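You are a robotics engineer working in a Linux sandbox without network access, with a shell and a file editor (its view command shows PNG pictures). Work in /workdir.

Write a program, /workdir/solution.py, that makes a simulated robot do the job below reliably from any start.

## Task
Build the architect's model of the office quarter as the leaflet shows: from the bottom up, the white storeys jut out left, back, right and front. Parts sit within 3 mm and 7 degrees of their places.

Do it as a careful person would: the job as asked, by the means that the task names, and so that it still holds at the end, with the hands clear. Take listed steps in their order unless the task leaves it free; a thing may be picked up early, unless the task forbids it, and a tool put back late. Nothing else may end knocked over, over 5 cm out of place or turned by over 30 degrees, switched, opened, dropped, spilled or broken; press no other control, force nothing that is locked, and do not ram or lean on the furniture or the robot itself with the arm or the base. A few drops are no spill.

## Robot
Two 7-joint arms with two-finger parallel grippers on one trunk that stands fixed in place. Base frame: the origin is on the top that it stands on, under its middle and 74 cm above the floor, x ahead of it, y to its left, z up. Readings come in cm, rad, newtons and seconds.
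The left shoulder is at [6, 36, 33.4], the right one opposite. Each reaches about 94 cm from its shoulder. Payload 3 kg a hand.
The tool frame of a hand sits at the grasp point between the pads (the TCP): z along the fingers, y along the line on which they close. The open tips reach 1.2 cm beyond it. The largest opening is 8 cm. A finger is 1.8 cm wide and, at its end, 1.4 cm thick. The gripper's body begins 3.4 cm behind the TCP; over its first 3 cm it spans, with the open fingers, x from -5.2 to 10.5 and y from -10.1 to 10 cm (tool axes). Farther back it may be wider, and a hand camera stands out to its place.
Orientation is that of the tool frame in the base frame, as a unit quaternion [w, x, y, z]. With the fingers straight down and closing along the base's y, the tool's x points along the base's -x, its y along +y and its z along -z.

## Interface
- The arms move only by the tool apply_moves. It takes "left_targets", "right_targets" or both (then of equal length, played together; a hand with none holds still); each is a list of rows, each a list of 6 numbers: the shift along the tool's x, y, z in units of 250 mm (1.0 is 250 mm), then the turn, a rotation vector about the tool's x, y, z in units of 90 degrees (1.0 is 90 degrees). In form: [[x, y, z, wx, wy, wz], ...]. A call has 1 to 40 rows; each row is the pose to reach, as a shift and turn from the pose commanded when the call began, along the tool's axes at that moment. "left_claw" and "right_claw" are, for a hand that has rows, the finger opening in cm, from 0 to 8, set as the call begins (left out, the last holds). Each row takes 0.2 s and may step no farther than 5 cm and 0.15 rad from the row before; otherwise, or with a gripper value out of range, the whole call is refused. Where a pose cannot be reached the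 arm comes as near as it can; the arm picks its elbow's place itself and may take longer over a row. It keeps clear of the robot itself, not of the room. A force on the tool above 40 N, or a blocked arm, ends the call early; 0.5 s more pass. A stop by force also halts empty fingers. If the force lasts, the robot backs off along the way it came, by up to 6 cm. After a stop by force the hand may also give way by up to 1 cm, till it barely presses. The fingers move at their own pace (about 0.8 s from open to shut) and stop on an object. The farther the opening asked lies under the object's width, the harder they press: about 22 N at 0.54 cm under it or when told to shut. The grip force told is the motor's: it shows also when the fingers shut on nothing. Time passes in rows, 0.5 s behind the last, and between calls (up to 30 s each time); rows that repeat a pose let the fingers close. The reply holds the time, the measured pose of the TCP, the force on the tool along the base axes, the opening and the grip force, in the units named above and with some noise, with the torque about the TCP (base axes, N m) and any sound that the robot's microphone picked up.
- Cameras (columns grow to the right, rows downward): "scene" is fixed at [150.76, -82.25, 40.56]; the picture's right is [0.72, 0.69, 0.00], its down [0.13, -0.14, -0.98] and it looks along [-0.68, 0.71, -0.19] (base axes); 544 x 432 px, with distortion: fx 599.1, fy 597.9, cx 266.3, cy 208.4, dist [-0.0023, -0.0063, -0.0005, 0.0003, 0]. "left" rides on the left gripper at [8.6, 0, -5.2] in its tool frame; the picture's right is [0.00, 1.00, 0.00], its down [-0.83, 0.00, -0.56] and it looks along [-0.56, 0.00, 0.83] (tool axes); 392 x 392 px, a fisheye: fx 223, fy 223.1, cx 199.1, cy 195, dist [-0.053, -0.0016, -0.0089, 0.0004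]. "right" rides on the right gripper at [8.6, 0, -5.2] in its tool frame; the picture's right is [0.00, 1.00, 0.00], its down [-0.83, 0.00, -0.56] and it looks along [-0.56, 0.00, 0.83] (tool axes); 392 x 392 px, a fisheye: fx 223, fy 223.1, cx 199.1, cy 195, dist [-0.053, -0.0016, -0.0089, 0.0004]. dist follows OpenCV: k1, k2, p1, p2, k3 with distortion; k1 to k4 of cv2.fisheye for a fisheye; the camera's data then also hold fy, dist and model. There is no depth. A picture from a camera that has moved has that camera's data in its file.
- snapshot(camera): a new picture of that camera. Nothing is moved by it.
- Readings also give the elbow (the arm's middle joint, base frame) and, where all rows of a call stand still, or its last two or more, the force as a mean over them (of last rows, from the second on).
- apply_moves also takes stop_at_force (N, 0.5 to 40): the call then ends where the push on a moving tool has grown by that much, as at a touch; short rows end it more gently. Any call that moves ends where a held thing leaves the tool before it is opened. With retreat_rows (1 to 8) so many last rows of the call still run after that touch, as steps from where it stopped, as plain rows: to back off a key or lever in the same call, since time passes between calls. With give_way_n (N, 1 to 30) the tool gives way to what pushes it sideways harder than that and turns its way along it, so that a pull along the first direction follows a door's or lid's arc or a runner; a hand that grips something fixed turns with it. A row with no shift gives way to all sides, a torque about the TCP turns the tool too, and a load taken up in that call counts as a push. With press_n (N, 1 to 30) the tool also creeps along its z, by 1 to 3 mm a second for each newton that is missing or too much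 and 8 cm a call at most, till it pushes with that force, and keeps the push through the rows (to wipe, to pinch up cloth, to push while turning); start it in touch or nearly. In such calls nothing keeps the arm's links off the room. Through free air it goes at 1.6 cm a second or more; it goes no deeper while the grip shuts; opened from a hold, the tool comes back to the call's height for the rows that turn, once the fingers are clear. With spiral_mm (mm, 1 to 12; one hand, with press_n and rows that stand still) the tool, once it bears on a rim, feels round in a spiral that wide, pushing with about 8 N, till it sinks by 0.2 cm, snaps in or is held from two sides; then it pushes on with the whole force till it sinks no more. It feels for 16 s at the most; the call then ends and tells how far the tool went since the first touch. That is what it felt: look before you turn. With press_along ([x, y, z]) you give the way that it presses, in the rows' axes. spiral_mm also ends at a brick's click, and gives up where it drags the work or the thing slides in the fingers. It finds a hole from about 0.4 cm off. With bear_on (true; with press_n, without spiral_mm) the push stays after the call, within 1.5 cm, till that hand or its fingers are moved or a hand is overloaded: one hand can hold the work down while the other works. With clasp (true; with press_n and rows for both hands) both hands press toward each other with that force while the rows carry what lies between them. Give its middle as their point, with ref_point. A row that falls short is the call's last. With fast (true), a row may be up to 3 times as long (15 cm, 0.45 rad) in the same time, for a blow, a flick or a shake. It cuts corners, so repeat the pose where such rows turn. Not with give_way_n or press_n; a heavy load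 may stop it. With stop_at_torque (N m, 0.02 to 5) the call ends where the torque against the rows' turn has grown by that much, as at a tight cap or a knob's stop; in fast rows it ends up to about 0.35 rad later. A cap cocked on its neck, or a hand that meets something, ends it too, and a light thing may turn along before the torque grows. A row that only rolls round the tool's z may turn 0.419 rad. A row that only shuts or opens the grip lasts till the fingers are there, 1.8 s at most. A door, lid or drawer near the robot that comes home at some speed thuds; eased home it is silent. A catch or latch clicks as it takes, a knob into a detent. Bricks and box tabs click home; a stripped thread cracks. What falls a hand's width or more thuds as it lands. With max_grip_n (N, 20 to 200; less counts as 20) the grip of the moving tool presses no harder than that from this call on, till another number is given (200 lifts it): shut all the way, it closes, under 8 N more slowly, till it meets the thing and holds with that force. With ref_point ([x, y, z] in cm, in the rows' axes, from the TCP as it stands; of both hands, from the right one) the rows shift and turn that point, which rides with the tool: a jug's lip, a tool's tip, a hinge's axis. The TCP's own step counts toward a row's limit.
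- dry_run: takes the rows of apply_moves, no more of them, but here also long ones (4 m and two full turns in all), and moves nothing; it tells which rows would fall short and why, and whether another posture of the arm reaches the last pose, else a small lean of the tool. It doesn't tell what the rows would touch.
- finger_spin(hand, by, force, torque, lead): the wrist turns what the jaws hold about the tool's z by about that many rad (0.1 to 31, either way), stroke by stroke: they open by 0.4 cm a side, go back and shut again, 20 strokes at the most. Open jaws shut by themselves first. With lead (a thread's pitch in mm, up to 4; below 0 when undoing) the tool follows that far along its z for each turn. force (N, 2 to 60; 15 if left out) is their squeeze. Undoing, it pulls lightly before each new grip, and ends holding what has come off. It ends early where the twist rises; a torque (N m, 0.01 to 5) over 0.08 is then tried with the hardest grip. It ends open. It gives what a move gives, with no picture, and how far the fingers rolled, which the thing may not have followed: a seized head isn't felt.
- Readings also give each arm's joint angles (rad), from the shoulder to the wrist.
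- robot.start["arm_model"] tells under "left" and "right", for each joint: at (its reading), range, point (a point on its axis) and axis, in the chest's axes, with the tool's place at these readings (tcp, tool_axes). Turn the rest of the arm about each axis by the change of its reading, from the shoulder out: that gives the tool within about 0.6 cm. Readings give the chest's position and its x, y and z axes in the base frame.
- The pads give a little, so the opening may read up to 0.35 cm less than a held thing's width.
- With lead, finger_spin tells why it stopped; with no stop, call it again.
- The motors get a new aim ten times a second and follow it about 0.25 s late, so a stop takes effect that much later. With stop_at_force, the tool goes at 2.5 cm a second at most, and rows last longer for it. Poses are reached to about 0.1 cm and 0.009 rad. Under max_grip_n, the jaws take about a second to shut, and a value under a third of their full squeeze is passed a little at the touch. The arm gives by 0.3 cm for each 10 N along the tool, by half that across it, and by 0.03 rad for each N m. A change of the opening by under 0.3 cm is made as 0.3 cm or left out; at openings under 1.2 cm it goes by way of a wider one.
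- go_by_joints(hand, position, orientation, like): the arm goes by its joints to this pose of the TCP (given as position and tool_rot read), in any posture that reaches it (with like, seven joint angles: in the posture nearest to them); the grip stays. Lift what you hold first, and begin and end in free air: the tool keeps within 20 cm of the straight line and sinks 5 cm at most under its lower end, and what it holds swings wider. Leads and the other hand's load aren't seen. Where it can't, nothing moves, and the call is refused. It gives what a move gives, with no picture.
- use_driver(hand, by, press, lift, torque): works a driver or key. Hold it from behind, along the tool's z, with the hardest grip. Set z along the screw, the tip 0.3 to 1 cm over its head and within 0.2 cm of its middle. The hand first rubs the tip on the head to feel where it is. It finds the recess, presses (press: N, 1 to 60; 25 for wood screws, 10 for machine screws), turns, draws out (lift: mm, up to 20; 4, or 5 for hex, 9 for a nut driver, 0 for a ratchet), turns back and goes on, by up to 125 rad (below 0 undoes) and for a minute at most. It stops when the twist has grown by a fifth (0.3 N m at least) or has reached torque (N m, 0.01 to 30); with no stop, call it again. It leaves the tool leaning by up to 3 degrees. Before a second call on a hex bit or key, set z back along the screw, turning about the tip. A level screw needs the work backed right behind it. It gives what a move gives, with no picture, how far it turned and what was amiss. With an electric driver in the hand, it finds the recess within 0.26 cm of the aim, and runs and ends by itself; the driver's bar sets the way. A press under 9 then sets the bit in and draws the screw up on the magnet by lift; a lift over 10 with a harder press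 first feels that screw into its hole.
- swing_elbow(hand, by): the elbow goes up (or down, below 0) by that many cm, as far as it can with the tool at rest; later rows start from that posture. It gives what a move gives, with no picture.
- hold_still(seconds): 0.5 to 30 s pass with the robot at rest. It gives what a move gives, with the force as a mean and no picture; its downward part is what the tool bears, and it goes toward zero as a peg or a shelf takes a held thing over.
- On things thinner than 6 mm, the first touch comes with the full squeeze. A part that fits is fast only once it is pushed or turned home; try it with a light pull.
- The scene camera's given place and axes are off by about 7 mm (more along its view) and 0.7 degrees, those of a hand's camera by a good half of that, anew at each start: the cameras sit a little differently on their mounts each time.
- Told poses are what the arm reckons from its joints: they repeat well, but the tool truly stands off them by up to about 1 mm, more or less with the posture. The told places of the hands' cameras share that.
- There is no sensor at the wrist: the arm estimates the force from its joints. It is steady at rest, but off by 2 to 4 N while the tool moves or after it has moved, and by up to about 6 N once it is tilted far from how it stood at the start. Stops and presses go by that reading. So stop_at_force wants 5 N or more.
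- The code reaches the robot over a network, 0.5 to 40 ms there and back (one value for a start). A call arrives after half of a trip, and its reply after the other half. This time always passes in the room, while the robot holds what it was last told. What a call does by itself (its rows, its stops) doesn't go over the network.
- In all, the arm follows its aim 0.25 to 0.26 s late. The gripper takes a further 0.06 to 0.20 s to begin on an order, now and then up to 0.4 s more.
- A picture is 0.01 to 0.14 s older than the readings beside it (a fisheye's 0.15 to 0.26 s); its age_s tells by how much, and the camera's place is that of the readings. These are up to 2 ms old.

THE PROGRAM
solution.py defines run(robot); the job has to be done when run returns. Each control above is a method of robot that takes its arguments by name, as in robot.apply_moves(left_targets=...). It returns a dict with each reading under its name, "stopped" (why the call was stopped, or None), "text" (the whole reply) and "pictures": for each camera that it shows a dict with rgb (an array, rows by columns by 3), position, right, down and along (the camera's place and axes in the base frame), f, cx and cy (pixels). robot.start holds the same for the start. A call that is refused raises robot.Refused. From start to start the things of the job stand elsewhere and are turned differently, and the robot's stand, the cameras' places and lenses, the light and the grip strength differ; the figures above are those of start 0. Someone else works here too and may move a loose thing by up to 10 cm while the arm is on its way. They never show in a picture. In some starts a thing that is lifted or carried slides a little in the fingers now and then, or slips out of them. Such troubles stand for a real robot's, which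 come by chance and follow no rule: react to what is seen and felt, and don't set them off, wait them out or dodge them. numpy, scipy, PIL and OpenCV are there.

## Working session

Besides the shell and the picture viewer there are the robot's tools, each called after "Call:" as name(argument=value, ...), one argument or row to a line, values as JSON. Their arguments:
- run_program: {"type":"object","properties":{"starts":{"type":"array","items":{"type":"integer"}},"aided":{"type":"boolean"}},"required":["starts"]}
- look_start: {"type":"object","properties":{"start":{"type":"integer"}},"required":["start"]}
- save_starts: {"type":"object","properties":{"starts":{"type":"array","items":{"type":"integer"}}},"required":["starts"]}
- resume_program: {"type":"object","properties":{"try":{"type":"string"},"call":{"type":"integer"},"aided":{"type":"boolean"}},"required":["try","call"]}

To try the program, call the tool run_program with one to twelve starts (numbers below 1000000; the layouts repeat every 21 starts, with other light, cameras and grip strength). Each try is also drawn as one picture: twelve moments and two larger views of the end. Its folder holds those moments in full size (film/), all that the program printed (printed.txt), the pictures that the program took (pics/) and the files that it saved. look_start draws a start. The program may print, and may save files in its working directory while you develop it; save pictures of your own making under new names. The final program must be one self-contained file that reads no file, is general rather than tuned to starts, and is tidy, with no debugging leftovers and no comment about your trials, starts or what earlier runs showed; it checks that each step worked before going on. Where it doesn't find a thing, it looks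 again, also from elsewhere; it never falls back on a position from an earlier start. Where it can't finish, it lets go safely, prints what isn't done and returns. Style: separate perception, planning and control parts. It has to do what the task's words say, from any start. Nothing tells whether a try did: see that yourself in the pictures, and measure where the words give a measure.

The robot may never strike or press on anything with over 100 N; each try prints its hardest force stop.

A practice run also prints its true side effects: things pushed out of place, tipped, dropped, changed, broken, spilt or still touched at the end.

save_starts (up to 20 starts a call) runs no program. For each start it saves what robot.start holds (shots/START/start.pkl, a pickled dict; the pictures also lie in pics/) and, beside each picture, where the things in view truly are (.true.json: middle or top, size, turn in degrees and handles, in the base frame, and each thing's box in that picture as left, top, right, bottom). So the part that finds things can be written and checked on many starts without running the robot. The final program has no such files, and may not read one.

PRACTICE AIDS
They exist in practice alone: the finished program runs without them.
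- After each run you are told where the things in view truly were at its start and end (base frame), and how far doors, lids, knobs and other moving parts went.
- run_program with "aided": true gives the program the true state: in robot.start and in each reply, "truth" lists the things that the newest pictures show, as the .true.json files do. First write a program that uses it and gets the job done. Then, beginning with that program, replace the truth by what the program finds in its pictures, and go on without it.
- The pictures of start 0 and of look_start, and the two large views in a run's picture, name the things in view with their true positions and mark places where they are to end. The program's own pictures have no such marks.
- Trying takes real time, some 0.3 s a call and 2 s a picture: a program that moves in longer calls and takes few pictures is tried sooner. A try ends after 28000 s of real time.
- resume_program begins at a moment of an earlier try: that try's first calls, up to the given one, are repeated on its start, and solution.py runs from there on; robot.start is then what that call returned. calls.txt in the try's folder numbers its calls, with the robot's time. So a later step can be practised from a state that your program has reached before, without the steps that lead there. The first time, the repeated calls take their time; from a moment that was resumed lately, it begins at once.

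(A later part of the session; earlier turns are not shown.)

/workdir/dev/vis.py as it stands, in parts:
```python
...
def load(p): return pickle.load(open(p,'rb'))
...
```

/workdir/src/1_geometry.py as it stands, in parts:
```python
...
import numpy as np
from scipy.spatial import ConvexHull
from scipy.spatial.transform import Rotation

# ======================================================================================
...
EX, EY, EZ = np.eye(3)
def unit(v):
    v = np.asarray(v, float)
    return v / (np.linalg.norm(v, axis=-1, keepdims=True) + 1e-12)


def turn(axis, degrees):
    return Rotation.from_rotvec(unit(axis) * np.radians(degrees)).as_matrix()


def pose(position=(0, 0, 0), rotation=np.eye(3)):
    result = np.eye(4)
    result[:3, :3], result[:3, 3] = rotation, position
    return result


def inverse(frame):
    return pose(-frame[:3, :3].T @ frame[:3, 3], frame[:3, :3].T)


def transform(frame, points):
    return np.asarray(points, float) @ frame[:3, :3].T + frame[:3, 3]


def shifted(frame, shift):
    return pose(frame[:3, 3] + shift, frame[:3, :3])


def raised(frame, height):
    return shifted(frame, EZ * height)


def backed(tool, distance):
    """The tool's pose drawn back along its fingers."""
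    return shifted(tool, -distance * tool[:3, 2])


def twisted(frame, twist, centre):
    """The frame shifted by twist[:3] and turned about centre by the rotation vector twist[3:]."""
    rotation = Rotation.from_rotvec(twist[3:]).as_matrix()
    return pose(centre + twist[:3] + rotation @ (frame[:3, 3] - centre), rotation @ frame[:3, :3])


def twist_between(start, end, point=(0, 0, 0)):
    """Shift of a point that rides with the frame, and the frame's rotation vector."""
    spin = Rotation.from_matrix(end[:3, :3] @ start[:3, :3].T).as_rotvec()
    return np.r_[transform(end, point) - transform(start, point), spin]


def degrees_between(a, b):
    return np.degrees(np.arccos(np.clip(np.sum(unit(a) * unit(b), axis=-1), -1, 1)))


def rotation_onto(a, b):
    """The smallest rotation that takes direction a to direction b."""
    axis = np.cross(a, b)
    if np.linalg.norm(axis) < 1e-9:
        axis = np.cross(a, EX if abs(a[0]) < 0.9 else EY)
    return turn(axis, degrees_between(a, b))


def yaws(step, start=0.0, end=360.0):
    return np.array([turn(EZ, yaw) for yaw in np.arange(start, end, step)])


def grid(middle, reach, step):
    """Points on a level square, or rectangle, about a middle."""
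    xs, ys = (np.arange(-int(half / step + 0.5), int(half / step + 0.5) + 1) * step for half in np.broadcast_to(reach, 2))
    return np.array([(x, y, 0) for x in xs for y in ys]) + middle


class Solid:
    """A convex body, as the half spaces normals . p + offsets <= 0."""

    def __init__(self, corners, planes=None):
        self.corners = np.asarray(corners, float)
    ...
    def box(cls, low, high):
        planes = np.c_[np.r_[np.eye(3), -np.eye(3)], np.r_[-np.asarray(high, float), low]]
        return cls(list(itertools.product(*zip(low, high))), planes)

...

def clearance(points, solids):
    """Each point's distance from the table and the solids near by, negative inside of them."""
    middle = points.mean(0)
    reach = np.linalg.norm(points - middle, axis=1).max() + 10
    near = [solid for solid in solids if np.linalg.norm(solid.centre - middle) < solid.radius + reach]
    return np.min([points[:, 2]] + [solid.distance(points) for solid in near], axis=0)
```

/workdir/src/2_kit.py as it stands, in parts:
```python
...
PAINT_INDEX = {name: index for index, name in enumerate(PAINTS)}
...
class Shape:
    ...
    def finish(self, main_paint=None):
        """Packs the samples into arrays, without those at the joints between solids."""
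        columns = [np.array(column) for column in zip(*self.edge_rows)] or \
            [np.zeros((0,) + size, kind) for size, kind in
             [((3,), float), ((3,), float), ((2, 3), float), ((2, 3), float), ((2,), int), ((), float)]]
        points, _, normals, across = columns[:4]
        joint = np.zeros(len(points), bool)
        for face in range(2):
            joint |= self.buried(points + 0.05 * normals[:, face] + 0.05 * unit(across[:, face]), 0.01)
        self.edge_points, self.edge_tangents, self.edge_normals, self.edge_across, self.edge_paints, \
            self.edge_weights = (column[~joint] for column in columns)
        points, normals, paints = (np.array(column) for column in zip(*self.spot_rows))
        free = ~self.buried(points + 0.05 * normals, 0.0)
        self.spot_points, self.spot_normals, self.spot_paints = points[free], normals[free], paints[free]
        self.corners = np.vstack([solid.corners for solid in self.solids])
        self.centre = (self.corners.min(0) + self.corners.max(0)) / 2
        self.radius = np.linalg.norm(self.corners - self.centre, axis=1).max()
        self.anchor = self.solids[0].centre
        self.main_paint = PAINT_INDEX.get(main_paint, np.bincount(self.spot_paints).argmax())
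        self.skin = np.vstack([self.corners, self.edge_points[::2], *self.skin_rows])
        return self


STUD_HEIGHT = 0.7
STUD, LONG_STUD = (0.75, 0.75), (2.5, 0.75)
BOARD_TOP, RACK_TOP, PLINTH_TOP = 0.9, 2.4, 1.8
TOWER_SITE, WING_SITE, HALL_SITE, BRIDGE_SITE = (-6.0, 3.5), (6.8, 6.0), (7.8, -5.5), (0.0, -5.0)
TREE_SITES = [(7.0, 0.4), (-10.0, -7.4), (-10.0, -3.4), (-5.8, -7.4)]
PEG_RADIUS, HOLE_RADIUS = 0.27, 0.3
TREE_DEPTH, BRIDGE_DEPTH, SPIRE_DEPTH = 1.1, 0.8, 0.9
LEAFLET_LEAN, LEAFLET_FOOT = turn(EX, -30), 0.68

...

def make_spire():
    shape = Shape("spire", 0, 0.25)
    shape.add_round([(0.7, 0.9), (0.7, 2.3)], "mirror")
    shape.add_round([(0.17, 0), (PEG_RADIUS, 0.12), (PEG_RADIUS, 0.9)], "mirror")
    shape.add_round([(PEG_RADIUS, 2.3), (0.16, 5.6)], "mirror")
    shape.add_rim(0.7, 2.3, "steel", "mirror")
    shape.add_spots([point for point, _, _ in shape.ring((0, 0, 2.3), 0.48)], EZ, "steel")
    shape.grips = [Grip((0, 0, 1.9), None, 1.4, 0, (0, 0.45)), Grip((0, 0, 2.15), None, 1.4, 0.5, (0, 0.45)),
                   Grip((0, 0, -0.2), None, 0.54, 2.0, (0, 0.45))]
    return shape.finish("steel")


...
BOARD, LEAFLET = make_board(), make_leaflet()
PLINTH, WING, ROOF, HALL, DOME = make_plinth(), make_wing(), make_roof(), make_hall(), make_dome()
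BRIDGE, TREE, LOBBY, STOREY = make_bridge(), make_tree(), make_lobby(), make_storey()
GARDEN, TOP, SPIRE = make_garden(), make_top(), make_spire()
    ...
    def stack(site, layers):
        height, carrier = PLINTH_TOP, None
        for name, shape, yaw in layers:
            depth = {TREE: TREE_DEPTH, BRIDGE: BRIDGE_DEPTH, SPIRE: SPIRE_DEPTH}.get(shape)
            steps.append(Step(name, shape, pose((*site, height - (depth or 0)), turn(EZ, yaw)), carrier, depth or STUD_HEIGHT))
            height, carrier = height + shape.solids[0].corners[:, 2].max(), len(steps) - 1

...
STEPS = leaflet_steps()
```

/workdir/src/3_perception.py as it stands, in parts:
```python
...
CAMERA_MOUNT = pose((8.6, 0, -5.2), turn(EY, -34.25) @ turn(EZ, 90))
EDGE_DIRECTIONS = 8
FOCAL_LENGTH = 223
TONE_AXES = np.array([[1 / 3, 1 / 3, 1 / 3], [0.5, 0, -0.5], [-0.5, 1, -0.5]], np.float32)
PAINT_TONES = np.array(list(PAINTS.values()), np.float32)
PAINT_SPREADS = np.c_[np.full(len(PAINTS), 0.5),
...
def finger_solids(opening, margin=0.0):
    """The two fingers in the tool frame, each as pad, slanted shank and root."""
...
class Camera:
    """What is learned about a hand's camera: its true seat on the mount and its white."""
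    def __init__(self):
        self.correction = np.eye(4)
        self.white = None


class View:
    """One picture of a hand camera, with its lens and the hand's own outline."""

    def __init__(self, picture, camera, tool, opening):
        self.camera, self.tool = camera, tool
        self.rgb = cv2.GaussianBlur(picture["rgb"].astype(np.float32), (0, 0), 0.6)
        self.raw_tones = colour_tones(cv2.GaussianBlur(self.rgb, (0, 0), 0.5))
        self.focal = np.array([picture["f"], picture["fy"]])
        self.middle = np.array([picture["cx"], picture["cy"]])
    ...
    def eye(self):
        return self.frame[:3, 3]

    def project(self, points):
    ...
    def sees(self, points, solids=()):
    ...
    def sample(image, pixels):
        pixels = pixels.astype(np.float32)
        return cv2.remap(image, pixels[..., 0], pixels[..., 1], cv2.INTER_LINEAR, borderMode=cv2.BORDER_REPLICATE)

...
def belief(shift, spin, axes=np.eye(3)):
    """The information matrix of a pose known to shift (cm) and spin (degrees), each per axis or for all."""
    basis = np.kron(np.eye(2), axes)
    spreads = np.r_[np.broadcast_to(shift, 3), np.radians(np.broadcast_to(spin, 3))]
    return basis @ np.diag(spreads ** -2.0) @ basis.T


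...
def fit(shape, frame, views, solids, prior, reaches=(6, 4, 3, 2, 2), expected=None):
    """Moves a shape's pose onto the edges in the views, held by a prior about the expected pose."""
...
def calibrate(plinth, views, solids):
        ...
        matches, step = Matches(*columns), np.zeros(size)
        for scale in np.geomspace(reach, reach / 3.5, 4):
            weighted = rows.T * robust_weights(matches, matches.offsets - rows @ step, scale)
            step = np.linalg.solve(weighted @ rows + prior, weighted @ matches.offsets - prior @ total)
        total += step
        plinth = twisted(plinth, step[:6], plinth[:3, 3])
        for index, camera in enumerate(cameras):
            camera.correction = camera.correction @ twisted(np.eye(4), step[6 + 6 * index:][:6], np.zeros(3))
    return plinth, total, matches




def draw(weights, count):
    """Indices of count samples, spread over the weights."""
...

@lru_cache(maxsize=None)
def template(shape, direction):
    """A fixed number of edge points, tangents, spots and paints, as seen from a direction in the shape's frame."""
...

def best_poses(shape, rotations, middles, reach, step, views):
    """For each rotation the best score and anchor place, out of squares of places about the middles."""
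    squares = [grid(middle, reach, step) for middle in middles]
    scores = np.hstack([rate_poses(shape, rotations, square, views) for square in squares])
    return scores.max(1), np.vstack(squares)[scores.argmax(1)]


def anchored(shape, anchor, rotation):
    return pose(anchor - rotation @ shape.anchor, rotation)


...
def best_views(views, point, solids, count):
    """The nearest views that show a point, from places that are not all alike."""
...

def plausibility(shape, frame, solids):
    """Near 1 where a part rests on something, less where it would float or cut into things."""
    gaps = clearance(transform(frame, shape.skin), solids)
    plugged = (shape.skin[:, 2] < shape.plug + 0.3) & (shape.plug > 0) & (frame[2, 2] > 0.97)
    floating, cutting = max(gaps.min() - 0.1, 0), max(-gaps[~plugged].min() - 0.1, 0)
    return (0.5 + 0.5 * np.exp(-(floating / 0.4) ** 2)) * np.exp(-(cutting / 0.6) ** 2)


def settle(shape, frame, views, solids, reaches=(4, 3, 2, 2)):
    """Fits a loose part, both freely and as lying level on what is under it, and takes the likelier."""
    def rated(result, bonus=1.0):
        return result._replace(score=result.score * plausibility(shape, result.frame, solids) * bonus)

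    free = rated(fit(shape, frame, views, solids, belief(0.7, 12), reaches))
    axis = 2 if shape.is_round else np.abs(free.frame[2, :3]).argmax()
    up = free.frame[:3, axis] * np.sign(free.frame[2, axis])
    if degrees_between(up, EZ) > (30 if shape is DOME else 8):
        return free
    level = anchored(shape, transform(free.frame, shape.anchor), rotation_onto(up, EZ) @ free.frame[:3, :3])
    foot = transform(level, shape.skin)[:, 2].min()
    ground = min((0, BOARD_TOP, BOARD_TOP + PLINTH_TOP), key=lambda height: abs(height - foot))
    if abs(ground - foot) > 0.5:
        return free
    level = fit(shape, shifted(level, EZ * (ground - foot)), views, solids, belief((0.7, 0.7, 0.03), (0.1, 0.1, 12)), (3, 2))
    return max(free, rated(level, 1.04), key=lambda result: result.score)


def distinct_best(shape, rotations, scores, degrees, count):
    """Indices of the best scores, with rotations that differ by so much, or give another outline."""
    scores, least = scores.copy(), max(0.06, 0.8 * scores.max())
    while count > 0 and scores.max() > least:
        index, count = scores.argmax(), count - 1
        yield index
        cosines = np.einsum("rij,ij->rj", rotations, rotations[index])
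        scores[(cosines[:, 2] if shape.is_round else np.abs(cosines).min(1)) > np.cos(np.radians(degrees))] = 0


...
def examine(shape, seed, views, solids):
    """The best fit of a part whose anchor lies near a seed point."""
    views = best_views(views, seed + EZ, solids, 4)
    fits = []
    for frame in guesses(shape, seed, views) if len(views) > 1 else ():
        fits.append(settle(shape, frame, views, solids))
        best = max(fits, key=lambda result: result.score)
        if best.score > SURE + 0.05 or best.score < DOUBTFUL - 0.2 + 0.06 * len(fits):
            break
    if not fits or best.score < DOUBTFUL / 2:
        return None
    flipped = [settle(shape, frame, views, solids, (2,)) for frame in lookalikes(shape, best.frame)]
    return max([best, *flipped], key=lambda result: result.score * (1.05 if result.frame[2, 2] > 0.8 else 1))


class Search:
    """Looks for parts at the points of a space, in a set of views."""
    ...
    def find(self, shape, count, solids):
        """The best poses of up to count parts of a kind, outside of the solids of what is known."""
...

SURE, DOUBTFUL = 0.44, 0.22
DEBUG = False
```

```bash
cd /workdir && python - <<'E'
import re
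g=open('src/1_geometry.py').read()
g=g.replace("from scipy.spatial import ConvexHull\n","from scipy.spatial import ConvexHull\nfrom scipy.spatial.distance import cdist\n")
i=g.index("\n\n\n\n\ndef clearance")
g=g[:i]+'''

    def skin(self, spacing):
        """Points along the edges of the body and across its faces."""
        edges = {tuple(sorted(pair)) for face in ConvexHull(self.corners).simplices for pair in itertools.combinations(face, 2)}
        return np.vstack([np.linspace(start, end, 2 + int(np.linalg.norm(end - start) / spacing))
                          for start, end in self.corners[sorted(edges)]])


class Body:
    """Some solids, with points on their skin."""

    def __init__(self, solids, skin=np.zeros((0, 3))):
        self.solids, self.skin = solids, skin
        self.centres = np.array([solid.centre for solid in solids]).reshape(-1, 3)
        self.radii = np.array([solid.radius for solid in solids])

    @classmethod
    def wrapped(cls, solids, spacing):
        return cls(solids, np.unique(np.vstack([solid.skin(spacing) for solid in solids]).round(2), axis=0))

    @classmethod
    def joined(cls, bodies):
        return cls([solid for body in bodies for solid in body.solids], np.vstack([body.skin for body in bodies]))

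    def placed(self, frame):
        return Body([solid.placed(frame) for solid in self.solids], transform(frame, self.skin))

    def distances(self, points, most=2.0):
        """Each point's distance from the solids, negative inside of them, up to a most."""
        result = np.full(len(points), most)
        near = cdist(self.centres, points) < self.radii[:, None] + most
        for index in np.flatnonzero(near.any(1)):
            result[near[index]] = np.minimum(result[near[index]], self.solids[index].distance(points[near[index]]))
        return result

    def gap(self, other, frame):
        """The distance to another body that stands at a frame."""
        return min(self.distances(transform(frame, other.skin)).min(initial=2.0),
                   other.distances(transform(inverse(frame), self.skin)).min(initial=2.0))


TABLE = Body([Solid.box((-200, -200, -20), (200, 200, 0))])


'''
g=g.replace('''def yaws(step''','''def heading(direction):
    return np.degrees(np.arctan2(direction[..., 1], direction[..., 0]))


def wrapped_degrees(angle):
    return (angle + 180) % 360 - 180


def yaws(step''')
g=g.replace('''    return np.array([(x, y, 0) for x in xs for y in ys]) + middle
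''','''    return np.array([(x, y, 0) for x in xs for y in ys]) + middle


def block_of_points(middle, reach, top):
    """Points that fill the space over a level square, or rectangle, up to a height."""
    return np.vstack([grid((*middle[:2], z), reach, 0.75) for z in np.arange(0.9, top, 0.9)])
''')
open('src/1_geometry.py','w').write(g)

k=open('src/2_kit.py').read()
k=k.replace('''        self.skin = np.vstack([self.corners, self.edge_points[::2], *self.skin_rows])
        return self
''','''        self.skin = np.vstack([self.corners, self.edge_points[::2], *self.skin_rows])
        return self

    @cached_property
    def body(self):
        return Body(self.solids, self.skin)

    @cached_property
    def symmetries(self):
        """The turns about its own z that leave the shape as it is."""
        return np.array([pose(rotation=rotation) for rotation in yaws(360 / (self.symmetry or 24))])
''')
k=k.replace("make_spire()\n\n\n\n#","make_spire()\n\n#")
k=k.rstrip()+'''

# The parts by kind, from the plainest to tell apart to the hardest.
KIT = {shape: sum(step.shape is shape for step in STEPS)
       for shape in (WING, ROOF, DOME, BRIDGE, TOP, GARDEN, TREE, LOBBY, HALL, STOREY, SPIRE)}


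'''
open('src/2_kit.py','w').write(k)

p=open('src/3_perception.py').read()
def cut(p,start,end):
    i=p.index(start); j=p.index(end,i); return p[:i]+p[j:]
p=cut(p,'def grid(middle','def best_poses')
p=cut(p,'def yaws(step','@lru_cache(maxsize=None)\ndef rest_rotations')
p=cut(p,'def clearance(points','def distinct_best')
p=p.replace('''def distinct_best''','''def plausibility(shape, frame, solids):
    """Near 1 where a part rests on something, less where it would float or cut into things."""
    gap = Body(solids + TABLE.solids).distances(transform(frame, shape.skin)).min()
    floating, cutting = max(gap - 0.1, 0), max(-gap - 0.1, 0)
    return (0.5 + 0.5 * np.exp(-(floating / 0.4) ** 2)) * np.exp(-(cutting / 0.6) ** 2)


def levelled(shape, frame):
    """The pose turned so that the part lies on a face or stands, if it nearly does; else None."""
    axis = 2 if shape.is_round else np.abs(frame[2, :3]).argmax()
    up = frame[:3, axis] * np.sign(frame[2, axis])
    if degrees_between(up, EZ) > (30 if shape.is_round else 8):
        return None
    return anchored(shape, transform(frame, shape.anchor), rotation_onto(up, EZ) @ frame[:3, :3])


def settle(shape, frame, views, solids, reaches=(4, 3, 2, 2)):
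    """Fits a loose part, both freely and as resting on what is under it, and takes the likelier."""
    def rated(result, bonus=1.0):
        return result._replace(score=result.score * plausibility(shape, result.frame, solids) * bonus)

    fits = [rated(fit(shape, frame, views, solids, belief(0.7, 12), reaches))]
    level = levelled(shape, fits[0].frame)
    for start, lean in [(fits[0].frame, 5)] + [(level, 0.1)] * (level is not None):
        grounds = [0, BOARD_TOP, BOARD_TOP + PLINTH_TOP] + [RACK_TOP - TREE_DEPTH] * (shape.is_peg and start is level)
        rise = min(np.subtract(grounds, transform(start, shape.skin)[:, 2].min()), key=abs)
        if abs(rise) < 0.5:
            resting = fit(shape, raised(start, rise), views, solids, belief((0.7, 0.7, 0.03), (lean, lean, 12)), (3, 2))
            fits.append(rated(resting, 1.06 if start is level else 1.02))
    return max(fits, key=lambda result: result.score)


def distinct_best''')
p=p.replace("        if best.score > SURE + 0.05 or best.score < DOUBTFUL - 0.2 + 0.06 * len(fits):","        if best.score > SURE + (0.25 if shape.is_peg else 0.05) or best.score < DOUBTFUL - 0.2 + 0.06 * min(len(fits), 4):")
p=p.replace("    return plinth, total, matches\n\n\n\n\n","    return plinth\n\n\n")
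p=re.sub(r"            if DEBUG: print.*\n","",p)
p=p.replace("\n\nSURE, DOUBTFUL = 0.44, 0.22\nDEBUG = False\n","\n")
p=p.replace("FOCAL_LENGTH = 223\n","FOCAL_LENGTH = 223\nSURE, DOUBTFUL = 0.44, 0.22\n")
p=p.replace('''        self.correction = np.eye(4)
        self.white = None
''','''        self.correction = np.eye(4)
        self.white = None

    def take_white(self, plinth, views):
        """Takes the plinth's grey as the colour that the paints are told against."""
        spots = transform(plinth, PLINTH.spot_points[PLINTH.spot_paints == PAINT_INDEX["grey"]])
        views = [view for view in views if view.camera is self]
        tones = [view.sample(view.raw_tones, view.project(spots)[None])[0][view.sees(spots)] for view in views]
        self.white = np.median(np.vstack(tones), axis=0)
        for view in views:
            view.paint_maps.clear()
''')
p=p.rstrip()+'''


def scan(shape, rotations, middle, reach, views, solids, prior):
    """The best fit of a large thing whose anchor lies at the height of a middle, and within reach of it."""
    scores, anchors = best_poses(shape, rotations, grid(middle, reach, 3.0), 1.2, 0.6, views)
    fits = [fit(shape, anchored(shape, anchors[index], rotations[index]), views, solids, prior, (8, 6, 4, 3, 2, 2))
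            for index in np.argsort(-scores)[:6]]
    return max(fits, key=lambda result: result.score)


class Thing:
    """A shape at a pose, with the score of the fit that put it there."""

    def __init__(self, shape, frame, score=SURE):
        self.shape, self.score = shape, score
        self.move_to(frame)

    def move_to(self, frame):
        self.frame, self.body = frame, self.shape.body.placed(frame)
        self.centre = transform(frame, self.shape.centre)


class World:
    """What is known of the things on the table: the layout, the loose parts and the model so far."""

    def __init__(self):
        self.board = self.leaflet = self.plinth = None
        self.loose, self.seated = [], {}

    @property
    def fixtures(self):
        return [thing for thing in (self.board, self.leaflet, self.plinth) if thing] + list(self.seated.values())

    def solids(self, without=None):
        return [solid for thing in self.fixtures + self.loose if thing is not without for solid in thing.body.solids]

    def place(self, index):
        return self.plinth.frame @ STEPS[index].place

    def find_layout(self, views, middle):
        """Finds the plinth, the board and the leaflet in pictures from high up. Tells whether it did."""
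        level = belief((3, 3, 0.05), (0.1, 0.1, 5))
        plinth = scan(PLINTH, yaws(3), (*middle, BOARD_TOP + PLINTH.anchor[2]), (15, 24), views, [], level)
        if plinth.score < DOUBTFUL:
            return False
        self.plinth = Thing(PLINTH, plinth.frame)
        for camera in {view.camera for view in views}:
            camera.take_white(plinth.frame, views)
        across = np.vstack([yaws(1.5, 66, 115), yaws(1.5, -114, -65)])
        board = scan(BOARD, across, (*self.plinth.centre[:2], BOARD.anchor[2]), (9, 15), views, self.plinth.body.solids, level)
        self.board = Thing(BOARD, board.frame)
        anchor = turn(EZ, 90) @ LEAFLET_LEAN @ LEAFLET.anchor + self.board.centre * (1, 1, 0) + (-23, 0, LEAFLET_FOOT)
        leaflet = scan(LEAFLET, yaws(2, 66, 115) @ LEAFLET_LEAN, anchor, (9, 24), views, [], belief((3, 3, 0.1), (1, 1, 5)))
        self.leaflet = Thing(LEAFLET, leaflet.frame)
        return min(board.score, leaflet.score) > DOUBTFUL / 2

    def calibrate(self, views):
        self.plinth.move_to(calibrate(self.plinth.frame, views, []))
        for camera in {view.camera for view in views}:
            camera.take_white(self.plinth.frame, views)

    def track_layout(self, views):
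        for thing, lean in ((self.board, 0.1), (self.leaflet, 1.0)):
            prior = belief((0.5, 0.5, 0.05), (lean, lean, 1))
            thing.move_to(fit(thing.shape, thing.frame, views, self.solids(thing), prior, (5, 3, 2)).frame)

    def move_plinth(self, frame):
        change = frame @ inverse(self.plinth.frame)
        for thing in [self.plinth, *self.seated.values()]:
            thing.move_to(change @ thing.frame)

    def track_plinth(self, views, hiding=()):
        """Refits the plinth, and the model with it. Tells whether it is still there."""
        level = pose((*self.plinth.frame[:2, 3], BOARD_TOP), turn(EZ, heading(self.plinth.frame[:3, 0])))
        result = fit(PLINTH, level, views, self.solids(self.plinth) + list(hiding), belief((0.4, 0.4, 0.08), (0.12, 0.12, 1.5)))
        if result.score > DOUBTFUL:
            self.move_plinth(result.frame)
        return result.score > DOUBTFUL

    def find_plinth(self, views):
        middle = (*self.plinth.frame[:2, 3], BOARD_TOP + PLINTH.anchor[2])
        result = scan(PLINTH, yaws(3), middle, 12, views, [], belief((3, 3, 0.05), (0.1, 0.1, 5)))
        if result.score > DOUBTFUL:
            self.move_plinth(result.frame)
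        return self.track_plinth(views)

    def track(self, thing, views, hiding=(), slack=0.3):
        """Refits a part that is thought not to have moved."""
        lean = 4 if thing.shape.is_peg else 1.5
        prior = belief((slack, slack, 0.06), (lean, lean, 5))
        return fit(thing.shape, thing.frame, views, self.solids(thing) + list(hiding), prior)

    def track_loose(self, views, target=None):
        """Refits the loose parts that the views show well, and returns those that are gone, after dropping them."""
        gone = []
        for thing in self.loose:
            near = [view for view in best_views(views, thing.centre, self.solids(thing), 3)
                    if np.linalg.norm(view.eye - thing.centre) < 27]
            if thing is target:
                near = views
            if near:
                result = self.track(thing, near)
                if result.score < min(0.55 * thing.score, DOUBTFUL) and (thing is target or result.seen > 15):
                    gone.append(thing)
                elif thing is target or result.score > 0.85 * thing.score:
                    thing.move_to(result.frame)
        self.loose = [thing for thing in self.loose if thing not in gone]
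        return gone

    def missing(self, held=()):
        """How many parts of each kind are not accounted for."""
        known = [thing.shape for thing in [*self.loose, *self.seated.values(), *held]]
        return {shape: count - known.count(shape) for shape, count in KIT.items() if count > known.count(shape)}

    def aim(self, index):
        """Where to seat a step's part: at its place, but within the play of its socket on the carrier."""
        step, place = STEPS[index], self.place(index)
        if step.carrier is None:
            return place
        carrier = self.seated[step.carrier].frame
        offset = (carrier[:3, 3] - self.place(step.carrier)[:3, 3]) * (1, 1, 0)
        play = 0.0 if step.shape.is_peg else 0.04
        return shifted(place, unit(offset) * max(np.linalg.norm(offset) - play, 0))

    def misfit(self, index, frame):
        """How far, in cm and degrees, a pose is from a step's place."""
        shape, place = STEPS[index].shape, self.place(index)
        distance = np.linalg.norm(transform(frame, shape.centre) - transform(place, shape.centre))
        if shape.is_round:
            return distance, degrees_between(frame[:3, 2], place[:3, 2])
        return distance, np.degrees(Rotation.from_matrix((inverse(frame) @ place @ shape.symmetries)[:, :3, :3]).magnitude().min())


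def measure_held(shape, expected, views, solids, height_known=False):
    """Fits a part between the fingers. It may have slid or swung there since it was at the expected pose."""
    tool = views[-1].tool
    axes = tool[:3, :3]
    prior = belief((0.15, 0.05, 0.08), (1.5, 2.5, 1.5), axes) + belief((9, 9, 0.02 if height_known else 9), 90)
    steady = fit(shape, expected, views, solids, prior, (5, 3, 2, 2))
    if height_known:
        return steady
    loose = belief((0.6, 0.05, 0.6), (1.5, 12, 1.5), axes)
    starts = [twisted(expected, np.r_[-drop * EZ, np.radians(swing) * axes[:, 1]], tool[:3, 3])
              for drop in (0, 0.4, 0.8) for swing in (0, -12, 12)]
    slid = max((fit(shape, start, views, solids, loose, (7, 4, 3, 2, 2), expected) for start in starts), key=lambda result: result.score)
    return slid if slid.score > 1.12 * steady.score else steady


'''
open('src/3_perception.py','w').write(p)
E
cat > src/4_planning.py <<'E'
# ======================================================================================
# Planning
# ======================================================================================

POINTING_DOWN = np.diag([-1.0, 1.0, -1.0])
PAD_MIDDLE = 0.33
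STAND_OFF = 7.0
HOVER = 1.2
LEAST_GAP, CRUISE_GAP, CRUISE_FLOOR = 0.1, 1.5, 7.5
ROW_SHIFT, ROW_TURN = 3.5, 0.12
HANDOVER_COST, SET_DOWN_COST = 6.0, 14.0

# The hand behind its fingers, in the tool frame and with a margin: palm, plug box, camera, its stalk and wrist.
HAND_BACK = Body.wrapped([
    Solid([(x * half, y * 10.4, z) for x in (-1, 1) for y in (-1, 1) for half, z in ((2.15, -3.3), (3.3, -10.5))]),
    Solid.box((-5.45, -2.0, -8.3), (-2.0, 2.0, -4.15)),
    Solid.box((6.9, -1.6, -8.5), (10.85, 1.6, -4.6)),
    Solid.box((2.0, -1.3, -10.3), (8.5, 1.3, -6.3)),
    Solid.box((-4.7, -9.8, -16.3), (4.7, 9.8, -10.5)),
    Solid.box((-5.2, -5.2, -27), (5.2, 5.2, -16.3))], 1.6)
LINK_RADIUS = 6.5


@lru_cache(maxsize=None)
def hand_body(opening):
    return Body.joined([Body.wrapped(finger_solids(opening), 0.5), HAND_BACK])


# A way to hold a part: the tool's pose in the part's frame, and the width between the pads.
Grasp = namedtuple("Grasp", "hold width cost")
# An arm at a part that lies at a frame, with the opening for the way there and back.
Stance = namedtuple("Stance", "cost arm frame grasp opening")
# A part's way from where it is taken to where it is left, which is its seat or a free spot. With a
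# handover, the meeting holds the stances of the giver and the taker.
Plan = namedtuple("Plan", "cost thing pick meeting drop seats")
Load = namedtuple("Load", "thing grasp")


class Arm:
    """An arm's kinematics, with its latest readings and what it holds."""

    def __init__(self, side, model, chest):
        self.side, self.camera = side, Camera()
        self.rest, self.limits = np.array(model["at"]), np.array(model["range"])
        self.points, self.axes = transform(chest, model["point"]), np.array(model["axis"]) @ chest[:3, :3].T
        self.rest_tool = chest @ pose(model["tcp"], np.array(model["tool_axes"]).T)
        self.shoulder = self.points[0]
        self.outward = np.sign(self.shoulder[1])
        self.parking = pose(self.shoulder + (24, 6 * self.outward, 5), POINTING_DOWN)
        self.tool, self.joints, self.opening, self.squeeze, self.load = self.rest_tool, self.rest, 8.0, 0.0, None

    def forward(self, joints):
        """For each row of joint angles the tool's rotation and position, and the joints' points and axes."""
        rotation, shift = np.tile(np.eye(3), (len(joints), 1, 1)), np.zeros((len(joints), 3))
        turns = Rotation.from_rotvec(((joints - self.rest)[..., None] * self.axes).reshape(-1, 3)).as_matrix().reshape(-1, 7, 3, 3)
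        points, axes = np.zeros((2, len(joints), 7, 3))
        for joint in range(7):
            points[:, joint], axes[:, joint] = rotation @ self.points[joint] + shift, rotation @ self.axes[joint]
            rotation = rotation @ turns[:, joint]
            shift = points[:, joint] - rotation @ self.points[joint]
        return rotation @ self.rest_tool[:3, :3], rotation @ self.rest_tool[:3, 3] + shift, points, axes

    def solve(self, tools, joints, rounds):
        """Moves rows of joint angles towards tool poses by short steps; also tells which arrived."""
        for _ in range(rounds):
            rotation, position, points, axes = self.forward(joints)
            error = np.c_[(tools[:, :3, 3] - position) / 40, Rotation.from_matrix(tools[:, :3, :3] @ rotation.transpose(0, 2, 1)).as_rotvec()]
            size = np.linalg.norm(error, axis=1)
            if size.max() < 0.004:
                break
            jacobian = np.concatenate([np.cross(axes, position[:, None] - points) / 40, axes], 2)
            pull = -0.15 * joints * (0, 0, 1, 0, 0, 0, 0) * np.clip(10 * size, 0, 1)[:, None]
            wanted = error * np.minimum(1, 0.3 / (size + 1e-9))[:, None] - np.einsum("njk,nj->nk", jacobian, pull)
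            square = jacobian.transpose(0, 2, 1) @ jacobian + 0.002 * np.eye(6)
            joints = joints + pull + (jacobian @ np.linalg.solve(square, wanted[..., None]))[..., 0]
        return joints, size < 0.01

    def postures(self, tools):
        """Joint angles for tool poses, with the elbow up; also tells which poses they reach."""
        joints = np.tile([0, 0.45, 0, 1.95, 0, 0.8, 0], (len(tools), 1))
        joints[:, 0] = np.radians(heading(tools[:, :3, 3] - self.shoulder)) * self.axes[0, 2]
        rotation, _, _, axes = self.forward(joints)
        joints[:, 6] = np.radians(wrapped_degrees(tool_yaw(tools[:, :3, :3]) - tool_yaw(rotation))) * np.sign(axes[:, 6, 2])
        joints, reached = self.solve(tools, joints, 16)
        middle = self.limits[6].mean()
        joints[:, 6] = middle + np.radians(wrapped_degrees(np.degrees(joints[:, 6] - middle)))
        return joints, reached

    def slack(self, joints):
        """The least angle by which the joints stay off their limits and the elbow off its full stretch."""
        return np.minimum(np.minimum(joints - self.limits[:, 0], self.limits[:, 1] - joints).min(1), joints[:, 3] - 0.55)

    def links(self, joints):
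        """The middles of balls that make up the forearm and the wrist."""
        points = self.forward(joints)[2]
        return np.stack([points[:, 3] + share * (points[:, 5] - points[:, 3]) for share in (0, 0.25, 0.5, 0.75, 1)], 1)

    def links_clear(self, joints, obstacles):
        links = self.links(joints)
        return obstacles.distances(links.reshape(-1, 3), LINK_RADIUS).reshape(len(joints), -1).min(1) >= LINK_RADIUS

    def strain(self, tools, obstacles):
        """A cost for each tool pose, without end where the arm cannot take it."""
        joints, reached = self.postures(tools)
        slack = self.slack(joints)
        cost = 4 * (1 - slack / 0.7).clip(0) ** 2 + 3 * (1 - joints[:, 5] / 0.4).clip(0) + 0.3 * joints[:, 4] ** 2
        cost += (np.linalg.norm(tools[:, :2, 3] - self.shoulder[:2], axis=1) / 80) ** 2 + 0.03 * joints[:, 6] ** 2
        return np.where(reached & (slack > 0.15) & self.links_clear(joints, obstacles), cost, np.inf)

    def can_follow(self, tools, obstacles):
        joints = [self.joints[None]]
        for tool in tools:
            step, reached = self.solve(tool[None], joints[-1], 5)
            if not reached[0] or self.slack(step)[0] < min(0.03, self.slack(joints[0])[0] - 0.02):
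                return False
            joints.append(step)
        return self.links_clear(np.vstack(joints[1:]), obstacles).all()

    @property
    def load_frame(self):
        return self.tool @ inverse(self.load.grasp.hold)

    def moving_body(self, opening=None):
        """The hand with its load, in the tool frame."""
        hand = hand_body(round(self.opening if opening is None else opening, 1))
        return Body.joined([hand, self.load.thing.shape.body.placed(inverse(self.load.grasp.hold))]) if self.load else hand

    def standing_body(self):
        """The hand with its load, and the forearm, where they are now."""
        balls = [Solid.box(link - LINK_RADIUS * 0.8, link + LINK_RADIUS * 0.8) for link in self.links(self.joints[None])[0]]
        return Body.joined([self.moving_body().placed(self.tool), Body(balls)])


def swing_vectors(rotations):
    """The rotation vectors that lean a tool from straight down to its direction."""
    along = rotations[..., 2]
    return unit(np.cross(-EZ, along)) * np.arccos(np.clip(-along[..., 2:], -1, 1))


def tool_yaw(rotations):
    upright = Rotation.from_rotvec(-swing_vectors(rotations)).as_matrix() @ rotations
    return heading(-upright[..., 0])


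def eased(count):
    """Shares of a way, for rows that start and end slowly."""
    return 0.5 - 0.5 * np.cos(np.arange(1, count + 1) / count * np.pi)


def leg(start, end, long_way=False):
    """Tool poses from start to end; the tool turns about the vertical the short way round, or the long."""
    swings = swing_vectors(np.array([start[:3, :3], end[:3, :3]]))
    yaw = tool_yaw(start[:3, :3])
    spin = wrapped_degrees(tool_yaw(end[:3, :3]) - yaw)
    spin -= 360 * np.sign(spin) * long_way
    shift = end[:3, 3] - start[:3, 3]
    rows = max(np.linalg.norm(shift) / ROW_SHIFT, (np.radians(abs(spin)) + np.linalg.norm(swings[1] - swings[0])) / ROW_TURN)
    return [pose(start[:3, 3] + share * shift, Rotation.from_rotvec(swings[0] + share * (swings[1] - swings[0])).as_matrix()
                 @ turn(EZ, yaw + share * spin) @ POINTING_DOWN) for share in eased(int(np.ceil(1.57 * rows + 1))) if rows > 0.003]


@lru_cache(maxsize=None)
def grasps(shape):
    result = []
    for grip in shape.grips:
        for closing in [EY] if grip.closing is None else [grip.closing, -grip.closing]:
            for pitch, setback in itertools.product(range(0, 360, 15), grip.setbacks):
                along = turn(closing, pitch) @ (EZ if closing[2] == 0 else EX)
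                hold = pose(grip.point - (PAD_MIDDLE + setback) * along, np.c_[np.cross(closing, along), closing, along])
                result.append(Grasp(hold, grip.width, grip.cost + 0.8 * setback))
    return result


def crowding(gap, comfort=0.8):
    return 3 * max(0.0, 1 - gap / comfort) ** 2


def approach(obstacles, tool, width, least=LEAST_GAP):
    """The cost of bringing the hand to a tool pose along its fingers and closing it there, with the best opening."""
    if obstacles.gap(hand_body(round(width, 1)), tool) < least:
        return np.inf, None
    options = [(np.inf, None)]
    for margin, cost in ((1.8, 0), (1.1, 0.4), (0.6, 1.5)):
        opening = round(min(8.0, width + margin), 1)
        hand = hand_body(opening)
        if cost < min(options)[0] and obstacles.gap(hand, tool) >= least:
            gap = min(obstacles.gap(hand, backed(tool, distance)) for distance in (0.5, 1.5, 3, 5, STAND_OFF))
            if gap >= least:
                options.append((cost + crowding(gap - least + LEAST_GAP), opening))
    return min(options)


def fits_hand(shape, grasp):
    """Whether the hand touches a part with its pads only."""
    return (shape.body.gap(hand_body(round(grasp.width + 0.2, 1)), grasp.hold) > 0.02
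            and all(shape.body.gap(hand_body(round(min(8.0, grasp.width + 0.6), 1)), backed(grasp.hold, distance)) > 0.1
                    for distance in (0.7, 1.5, 3)))


def rolled_level(shape, frame):
    """A round part's pose, turned about its own axis so that its y lies level."""
    level = np.cross(EZ, frame[:3, 2])
    if not shape.is_round or np.linalg.norm(level) < 0.02:
        return frame
    return pose(frame[:3, 3], np.c_[np.cross(unit(level), frame[:3, 2]), unit(level), frame[:3, 2]])


class Site:
    """The frames at which a part is taken or may be left, and the arms' stances there."""

    def __init__(self, shape, frames, obstacles, steepest, costs=0.0):
        self.shape, self.frames, self.obstacles, self.steepest, self.costs = shape, frames, obstacles, steepest, costs
        self.stances, self.approaches = {}, {}

    def lean_costs(self, grasp):
        lean = degrees_between(self.frames[:, :3, :3] @ grasp.hold[:3, 2], -EZ)
        return np.where(lean <= self.steepest, (lean / 30) ** 2 + self.costs, np.inf)

    def approach(self, grasp, variant):
        key = grasp.hold.tobytes(), variant
        if key not in self.approaches:
            tool = self.frames[variant] @ grasp.hold
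            cost, opening = approach(self.obstacles, tool, grasp.width)
            if opening and any(self.obstacles.gap(hand_body(round(grasp.width, 1)), raised(tool, height)) < LEAST_GAP
                               for height in (1, 2.5, 4, 6)):
                cost = np.inf
            self.approaches[key] = cost, opening
        return self.approaches[key]

    def stance(self, arm, grasp):
        """The arm's cheapest stance with a grasp; its cost is without end if there is none."""
        key = arm, grasp.hold.tobytes()
        if key not in self.stances:
            best, costs = Stance(np.inf, arm, None, grasp, None), self.lean_costs(grasp)
            variants = np.flatnonzero(np.isfinite(costs))
            if len(variants):
                tools = self.frames[variants] @ grasp.hold
                strains = arm.strain(np.r_[tools, [backed(tool, STAND_OFF) for tool in tools]], self.obstacles)
                costs[variants] += strains.reshape(2, -1).max(0)
            for variant in np.argsort(costs):
                if costs[variant] >= best.cost:
                    break
                cost, opening = self.approach(grasp, variant)
                if costs[variant] + cost < best.cost:
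                    best = Stance(costs[variant] + cost, arm, self.frames[variant], grasp, opening)
            self.stances[key] = best
        return self.stances[key]


class Planner:
    """Chooses grasps, handovers, viewpoints and routes that keep clear of what is known."""

    def __init__(self, world, arms):
        self.world, self.arms = world, arms
        self.failures = []

    def other(self, arm):
        return next(other for other in self.arms if other is not arm)

    def obstacles(self, without=()):
        """The things on the table, and the unseen room to the sides of the shoulders and the board."""
        things = [thing for thing in self.world.fixtures + self.world.loose if thing not in without]
        sides = [arm.shoulder[1] + 26 * arm.outward for arm in self.arms]
        if self.world.board:
            sides += [self.world.board.centre[1] + side * (BOARD.corners[:, 0].max() + 14) for side in (-1, 1)]
        room = Body([Solid.box((-200, max(sides), 0), (200, 200, 200)), Solid.box((-200, -200, 0), (200, min(sides), 200))])
        return Body.joined([TABLE, room] + [thing.body for thing in things])

    def route(self, arm, goal, opening=None):
        """Tool poses to a goal: up as far as needed, across and down. None if there is no way."""
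        obstacles = Body.joined([self.obstacles(), self.other(arm).standing_body()])
        body, start = arm.moving_body(opening), arm.tool
        ends = [(end[:3, 3], obstacles.gap(body, end) - 0.15) for end in (start, goal)]

        def clear(tools):
            return all(obstacles.gap(body, tool) >= min(CRUISE_GAP, *(max(gap, 0.25 * np.linalg.norm(tool[:3, 3] - end) - 0.5 + min(gap, 0))
                                                                      for end, gap in ends)) for tool in tools)

        twist = twist_between(start, goal)
        nearby = np.linalg.norm(twist[:2]) < 4 and np.linalg.norm(twist[3:]) < 0.3
        for height, long_way in itertools.product(np.arange(min(start[2, 3], goal[2, 3]), 50, 2.0), (False, True)):
            first, last = (raised(end, max(0, height - end[2, 3])) for end in (start, goal))
            across = leg(first, last, long_way)
            if not nearby and min(transform(tool, body.skin)[:, 2].min() for tool in across) < CRUISE_FLOOR:
                continue
            tools = leg(start, first) + across + leg(last, goal)
            if clear(tools) and arm.can_follow(tools + [goal], obstacles):
                return tools
        return None

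    def viewpoints(self, arms, eye, target, yaw=None):
        """Arms and tool poses that put a camera at the eye and look at the target, the easiest first."""
        obstacles, options = self.obstacles(), []
        uprights = yaws(30, yaw or 0, (yaw or 0) + 359) @ POINTING_DOWN
        rotations = np.array([rotation_onto(upright @ CAMERA_MOUNT[:3, 2], unit(target - eye)) @ upright for upright in uprights])
        tools = np.array([pose(eye - rotation @ CAMERA_MOUNT[:3, 3], rotation) for rotation in rotations])
        for arm in arms:
            wish = tool_yaw(arm.tool[:3, :3]) if yaw is None else yaw
            costs = arm.strain(tools, obstacles) + (degrees_between(rotations[..., 2], -EZ) / 40) ** 2
            costs += np.abs(wrapped_degrees(tool_yaw(rotations) - wish)) / (120 if yaw is None else 20)
            costs += np.linalg.norm(arm.tool[:3, 3] - eye) / 40
            body = arm.moving_body(8.0 if arm.load is None else None)
            options += [(cost, arm, tool) for cost, tool in zip(costs, tools) if cost < np.inf
                        and obstacles.gap(body, tool) >= CRUISE_GAP and transform(tool, body.skin)[:, 2].min() >= CRUISE_FLOOR]
        return [option[1:] for option in sorted(options, key=lambda option: option[0])]

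    def note_failure(self, stance):
        self.failures.append((stance.arm, stance.frame @ stance.grasp.hold))

    def doubted(self, stance):
        """The stance, at a higher cost for each time that one like it has failed."""
        if stance.frame is None:
            return stance
        twists = [twist_between(tool, stance.frame @ stance.grasp.hold) for arm, tool in self.failures if arm is stance.arm]
        alike = sum(np.linalg.norm(twist[:3]) < 1.5 and np.linalg.norm(twist[3:]) < 0.3 for twist in twists)
        return stance._replace(cost=stance.cost + 2.0 * alike)

    def source(self, thing, ignored=()):
        frames = rolled_level(thing.shape, thing.frame) @ thing.shape.symmetries
        return Site(thing.shape, frames, self.obstacles([thing, *ignored]), 62)

    def seat(self, index, ignored):
        shape = STEPS[index].shape
        return Site(shape, self.world.aim(index) @ shape.symmetries, self.obstacles(ignored), 95)

    def free_spots(self, thing):
        """A site with the roomiest spots of the board near a part, and the ways it can rest there."""
        shape, board = thing.shape, self.world.board
        spots = transform(board.frame, grid((0, 0, RACK_TOP), BOARD.corners.max(0)[:2] - shape.radius - 1, 1.5))
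        others = [solid for solid in self.world.solids(thing) if solid is not board.body.solids[0]]
        room = Body(others).distances(spots, shape.radius + 4) - shape.radius
        costs = 2 * (1 - room / 4) ** 2 + np.linalg.norm(spots - thing.centre, axis=1) / 30 + np.where(room < 0.3, 50, 0)
        rests = [(np.eye(3), 8 * shape.is_peg), (turn(EX, 90), 3), (turn(EX, -90), 3), (turn(EX, 180), 9)]
        frames, frame_costs = [], []
        for _ in range(3):
            spot, cost = spots[costs.argmin()], costs.min()
            costs[np.linalg.norm(spots - spot, axis=1) < 8] = np.inf
            for (rest, rest_cost), yaw in itertools.product(rests[:2] if shape.is_peg else rests, yaws(30)):
                frame = pose(spot - yaw @ rest @ shape.centre, yaw @ rest)
                frame = raised(frame, BOARD_TOP - transform(frame, shape.skin)[:, 2].min())
                if not shape.is_round or shape.is_peg or abs(rest[2, 2]) > 0.5:
                    for symmetry in shape.symmetries[::6 if shape.is_round else 4]:
                        frames.append(frame @ symmetry)
                        frame_costs.append(cost + rest_cost)
        return Site(shape, np.array(frames), self.obstacles([thing]), 62, np.array(frame_costs))

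    def stances(self, site, budget, target=None):
        """The stances at a site within a budget, the cheapest first; with a target, only those that may suit that too."""
        result = []
        for grasp in grasps(site.shape):
            least = grasp.cost + site.lean_costs(grasp).min()
            if least <= budget and (target is None or least + target.lean_costs(grasp).min() <= budget):
                if self.fitting(site.shape, grasp.hold.tobytes(), grasp.width):
                    result += [self.doubted(site.stance(arm, grasp)) for arm in self.arms]
        result = [stance._replace(cost=stance.cost + stance.grasp.cost) for stance in result]
        return sorted((stance for stance in result if stance.cost < np.inf), key=lambda stance: stance.cost)

    @staticmethod
    @lru_cache(maxsize=None)
    def fitting(shape, hold, width):
        return fits_hand(shape, Grasp(np.frombuffer(hold).reshape(4, 4), width, 0))

    def meeting(self, thing, give, take):
        """The cost and the two stances for passing a part between the arms, or None."""
        obstacles, options = self.obstacles([thing]), []
        giving = hand_body(round(give.grasp.width, 1)).placed(give.grasp.hold)
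        for symmetry in thing.shape.symmetries[::3 if thing.shape.is_round else 1]:
            hold = symmetry @ take.grasp.hold
            if not 55 < degrees_between(hold[:3, 2], give.grasp.hold[:3, 2]) < 140:
                continue
            cost, opening = approach(giving, hold, take.grasp.width, 0.35)
            if opening:
                taking = hand_body(round(take.grasp.width, 1)).placed(hold)
                more, release = approach(taking, give.grasp.hold, give.grasp.width, 0.35)
                options.append((cost + more + 0.7 * (1 - hold[:3, 0] @ give.grasp.hold[:3, 2]), symmetry, opening, release))
        for cost, symmetry, opening, release in sorted((option for option in options if option[3]), key=lambda option: option[0])[:2]:
            frames, costs = self.meeting_frames(give, symmetry @ take.grasp.hold)
            sides = [(give.arm, give.grasp.hold), (take.arm, symmetry @ take.grasp.hold)]
            for arm, hold in sides:
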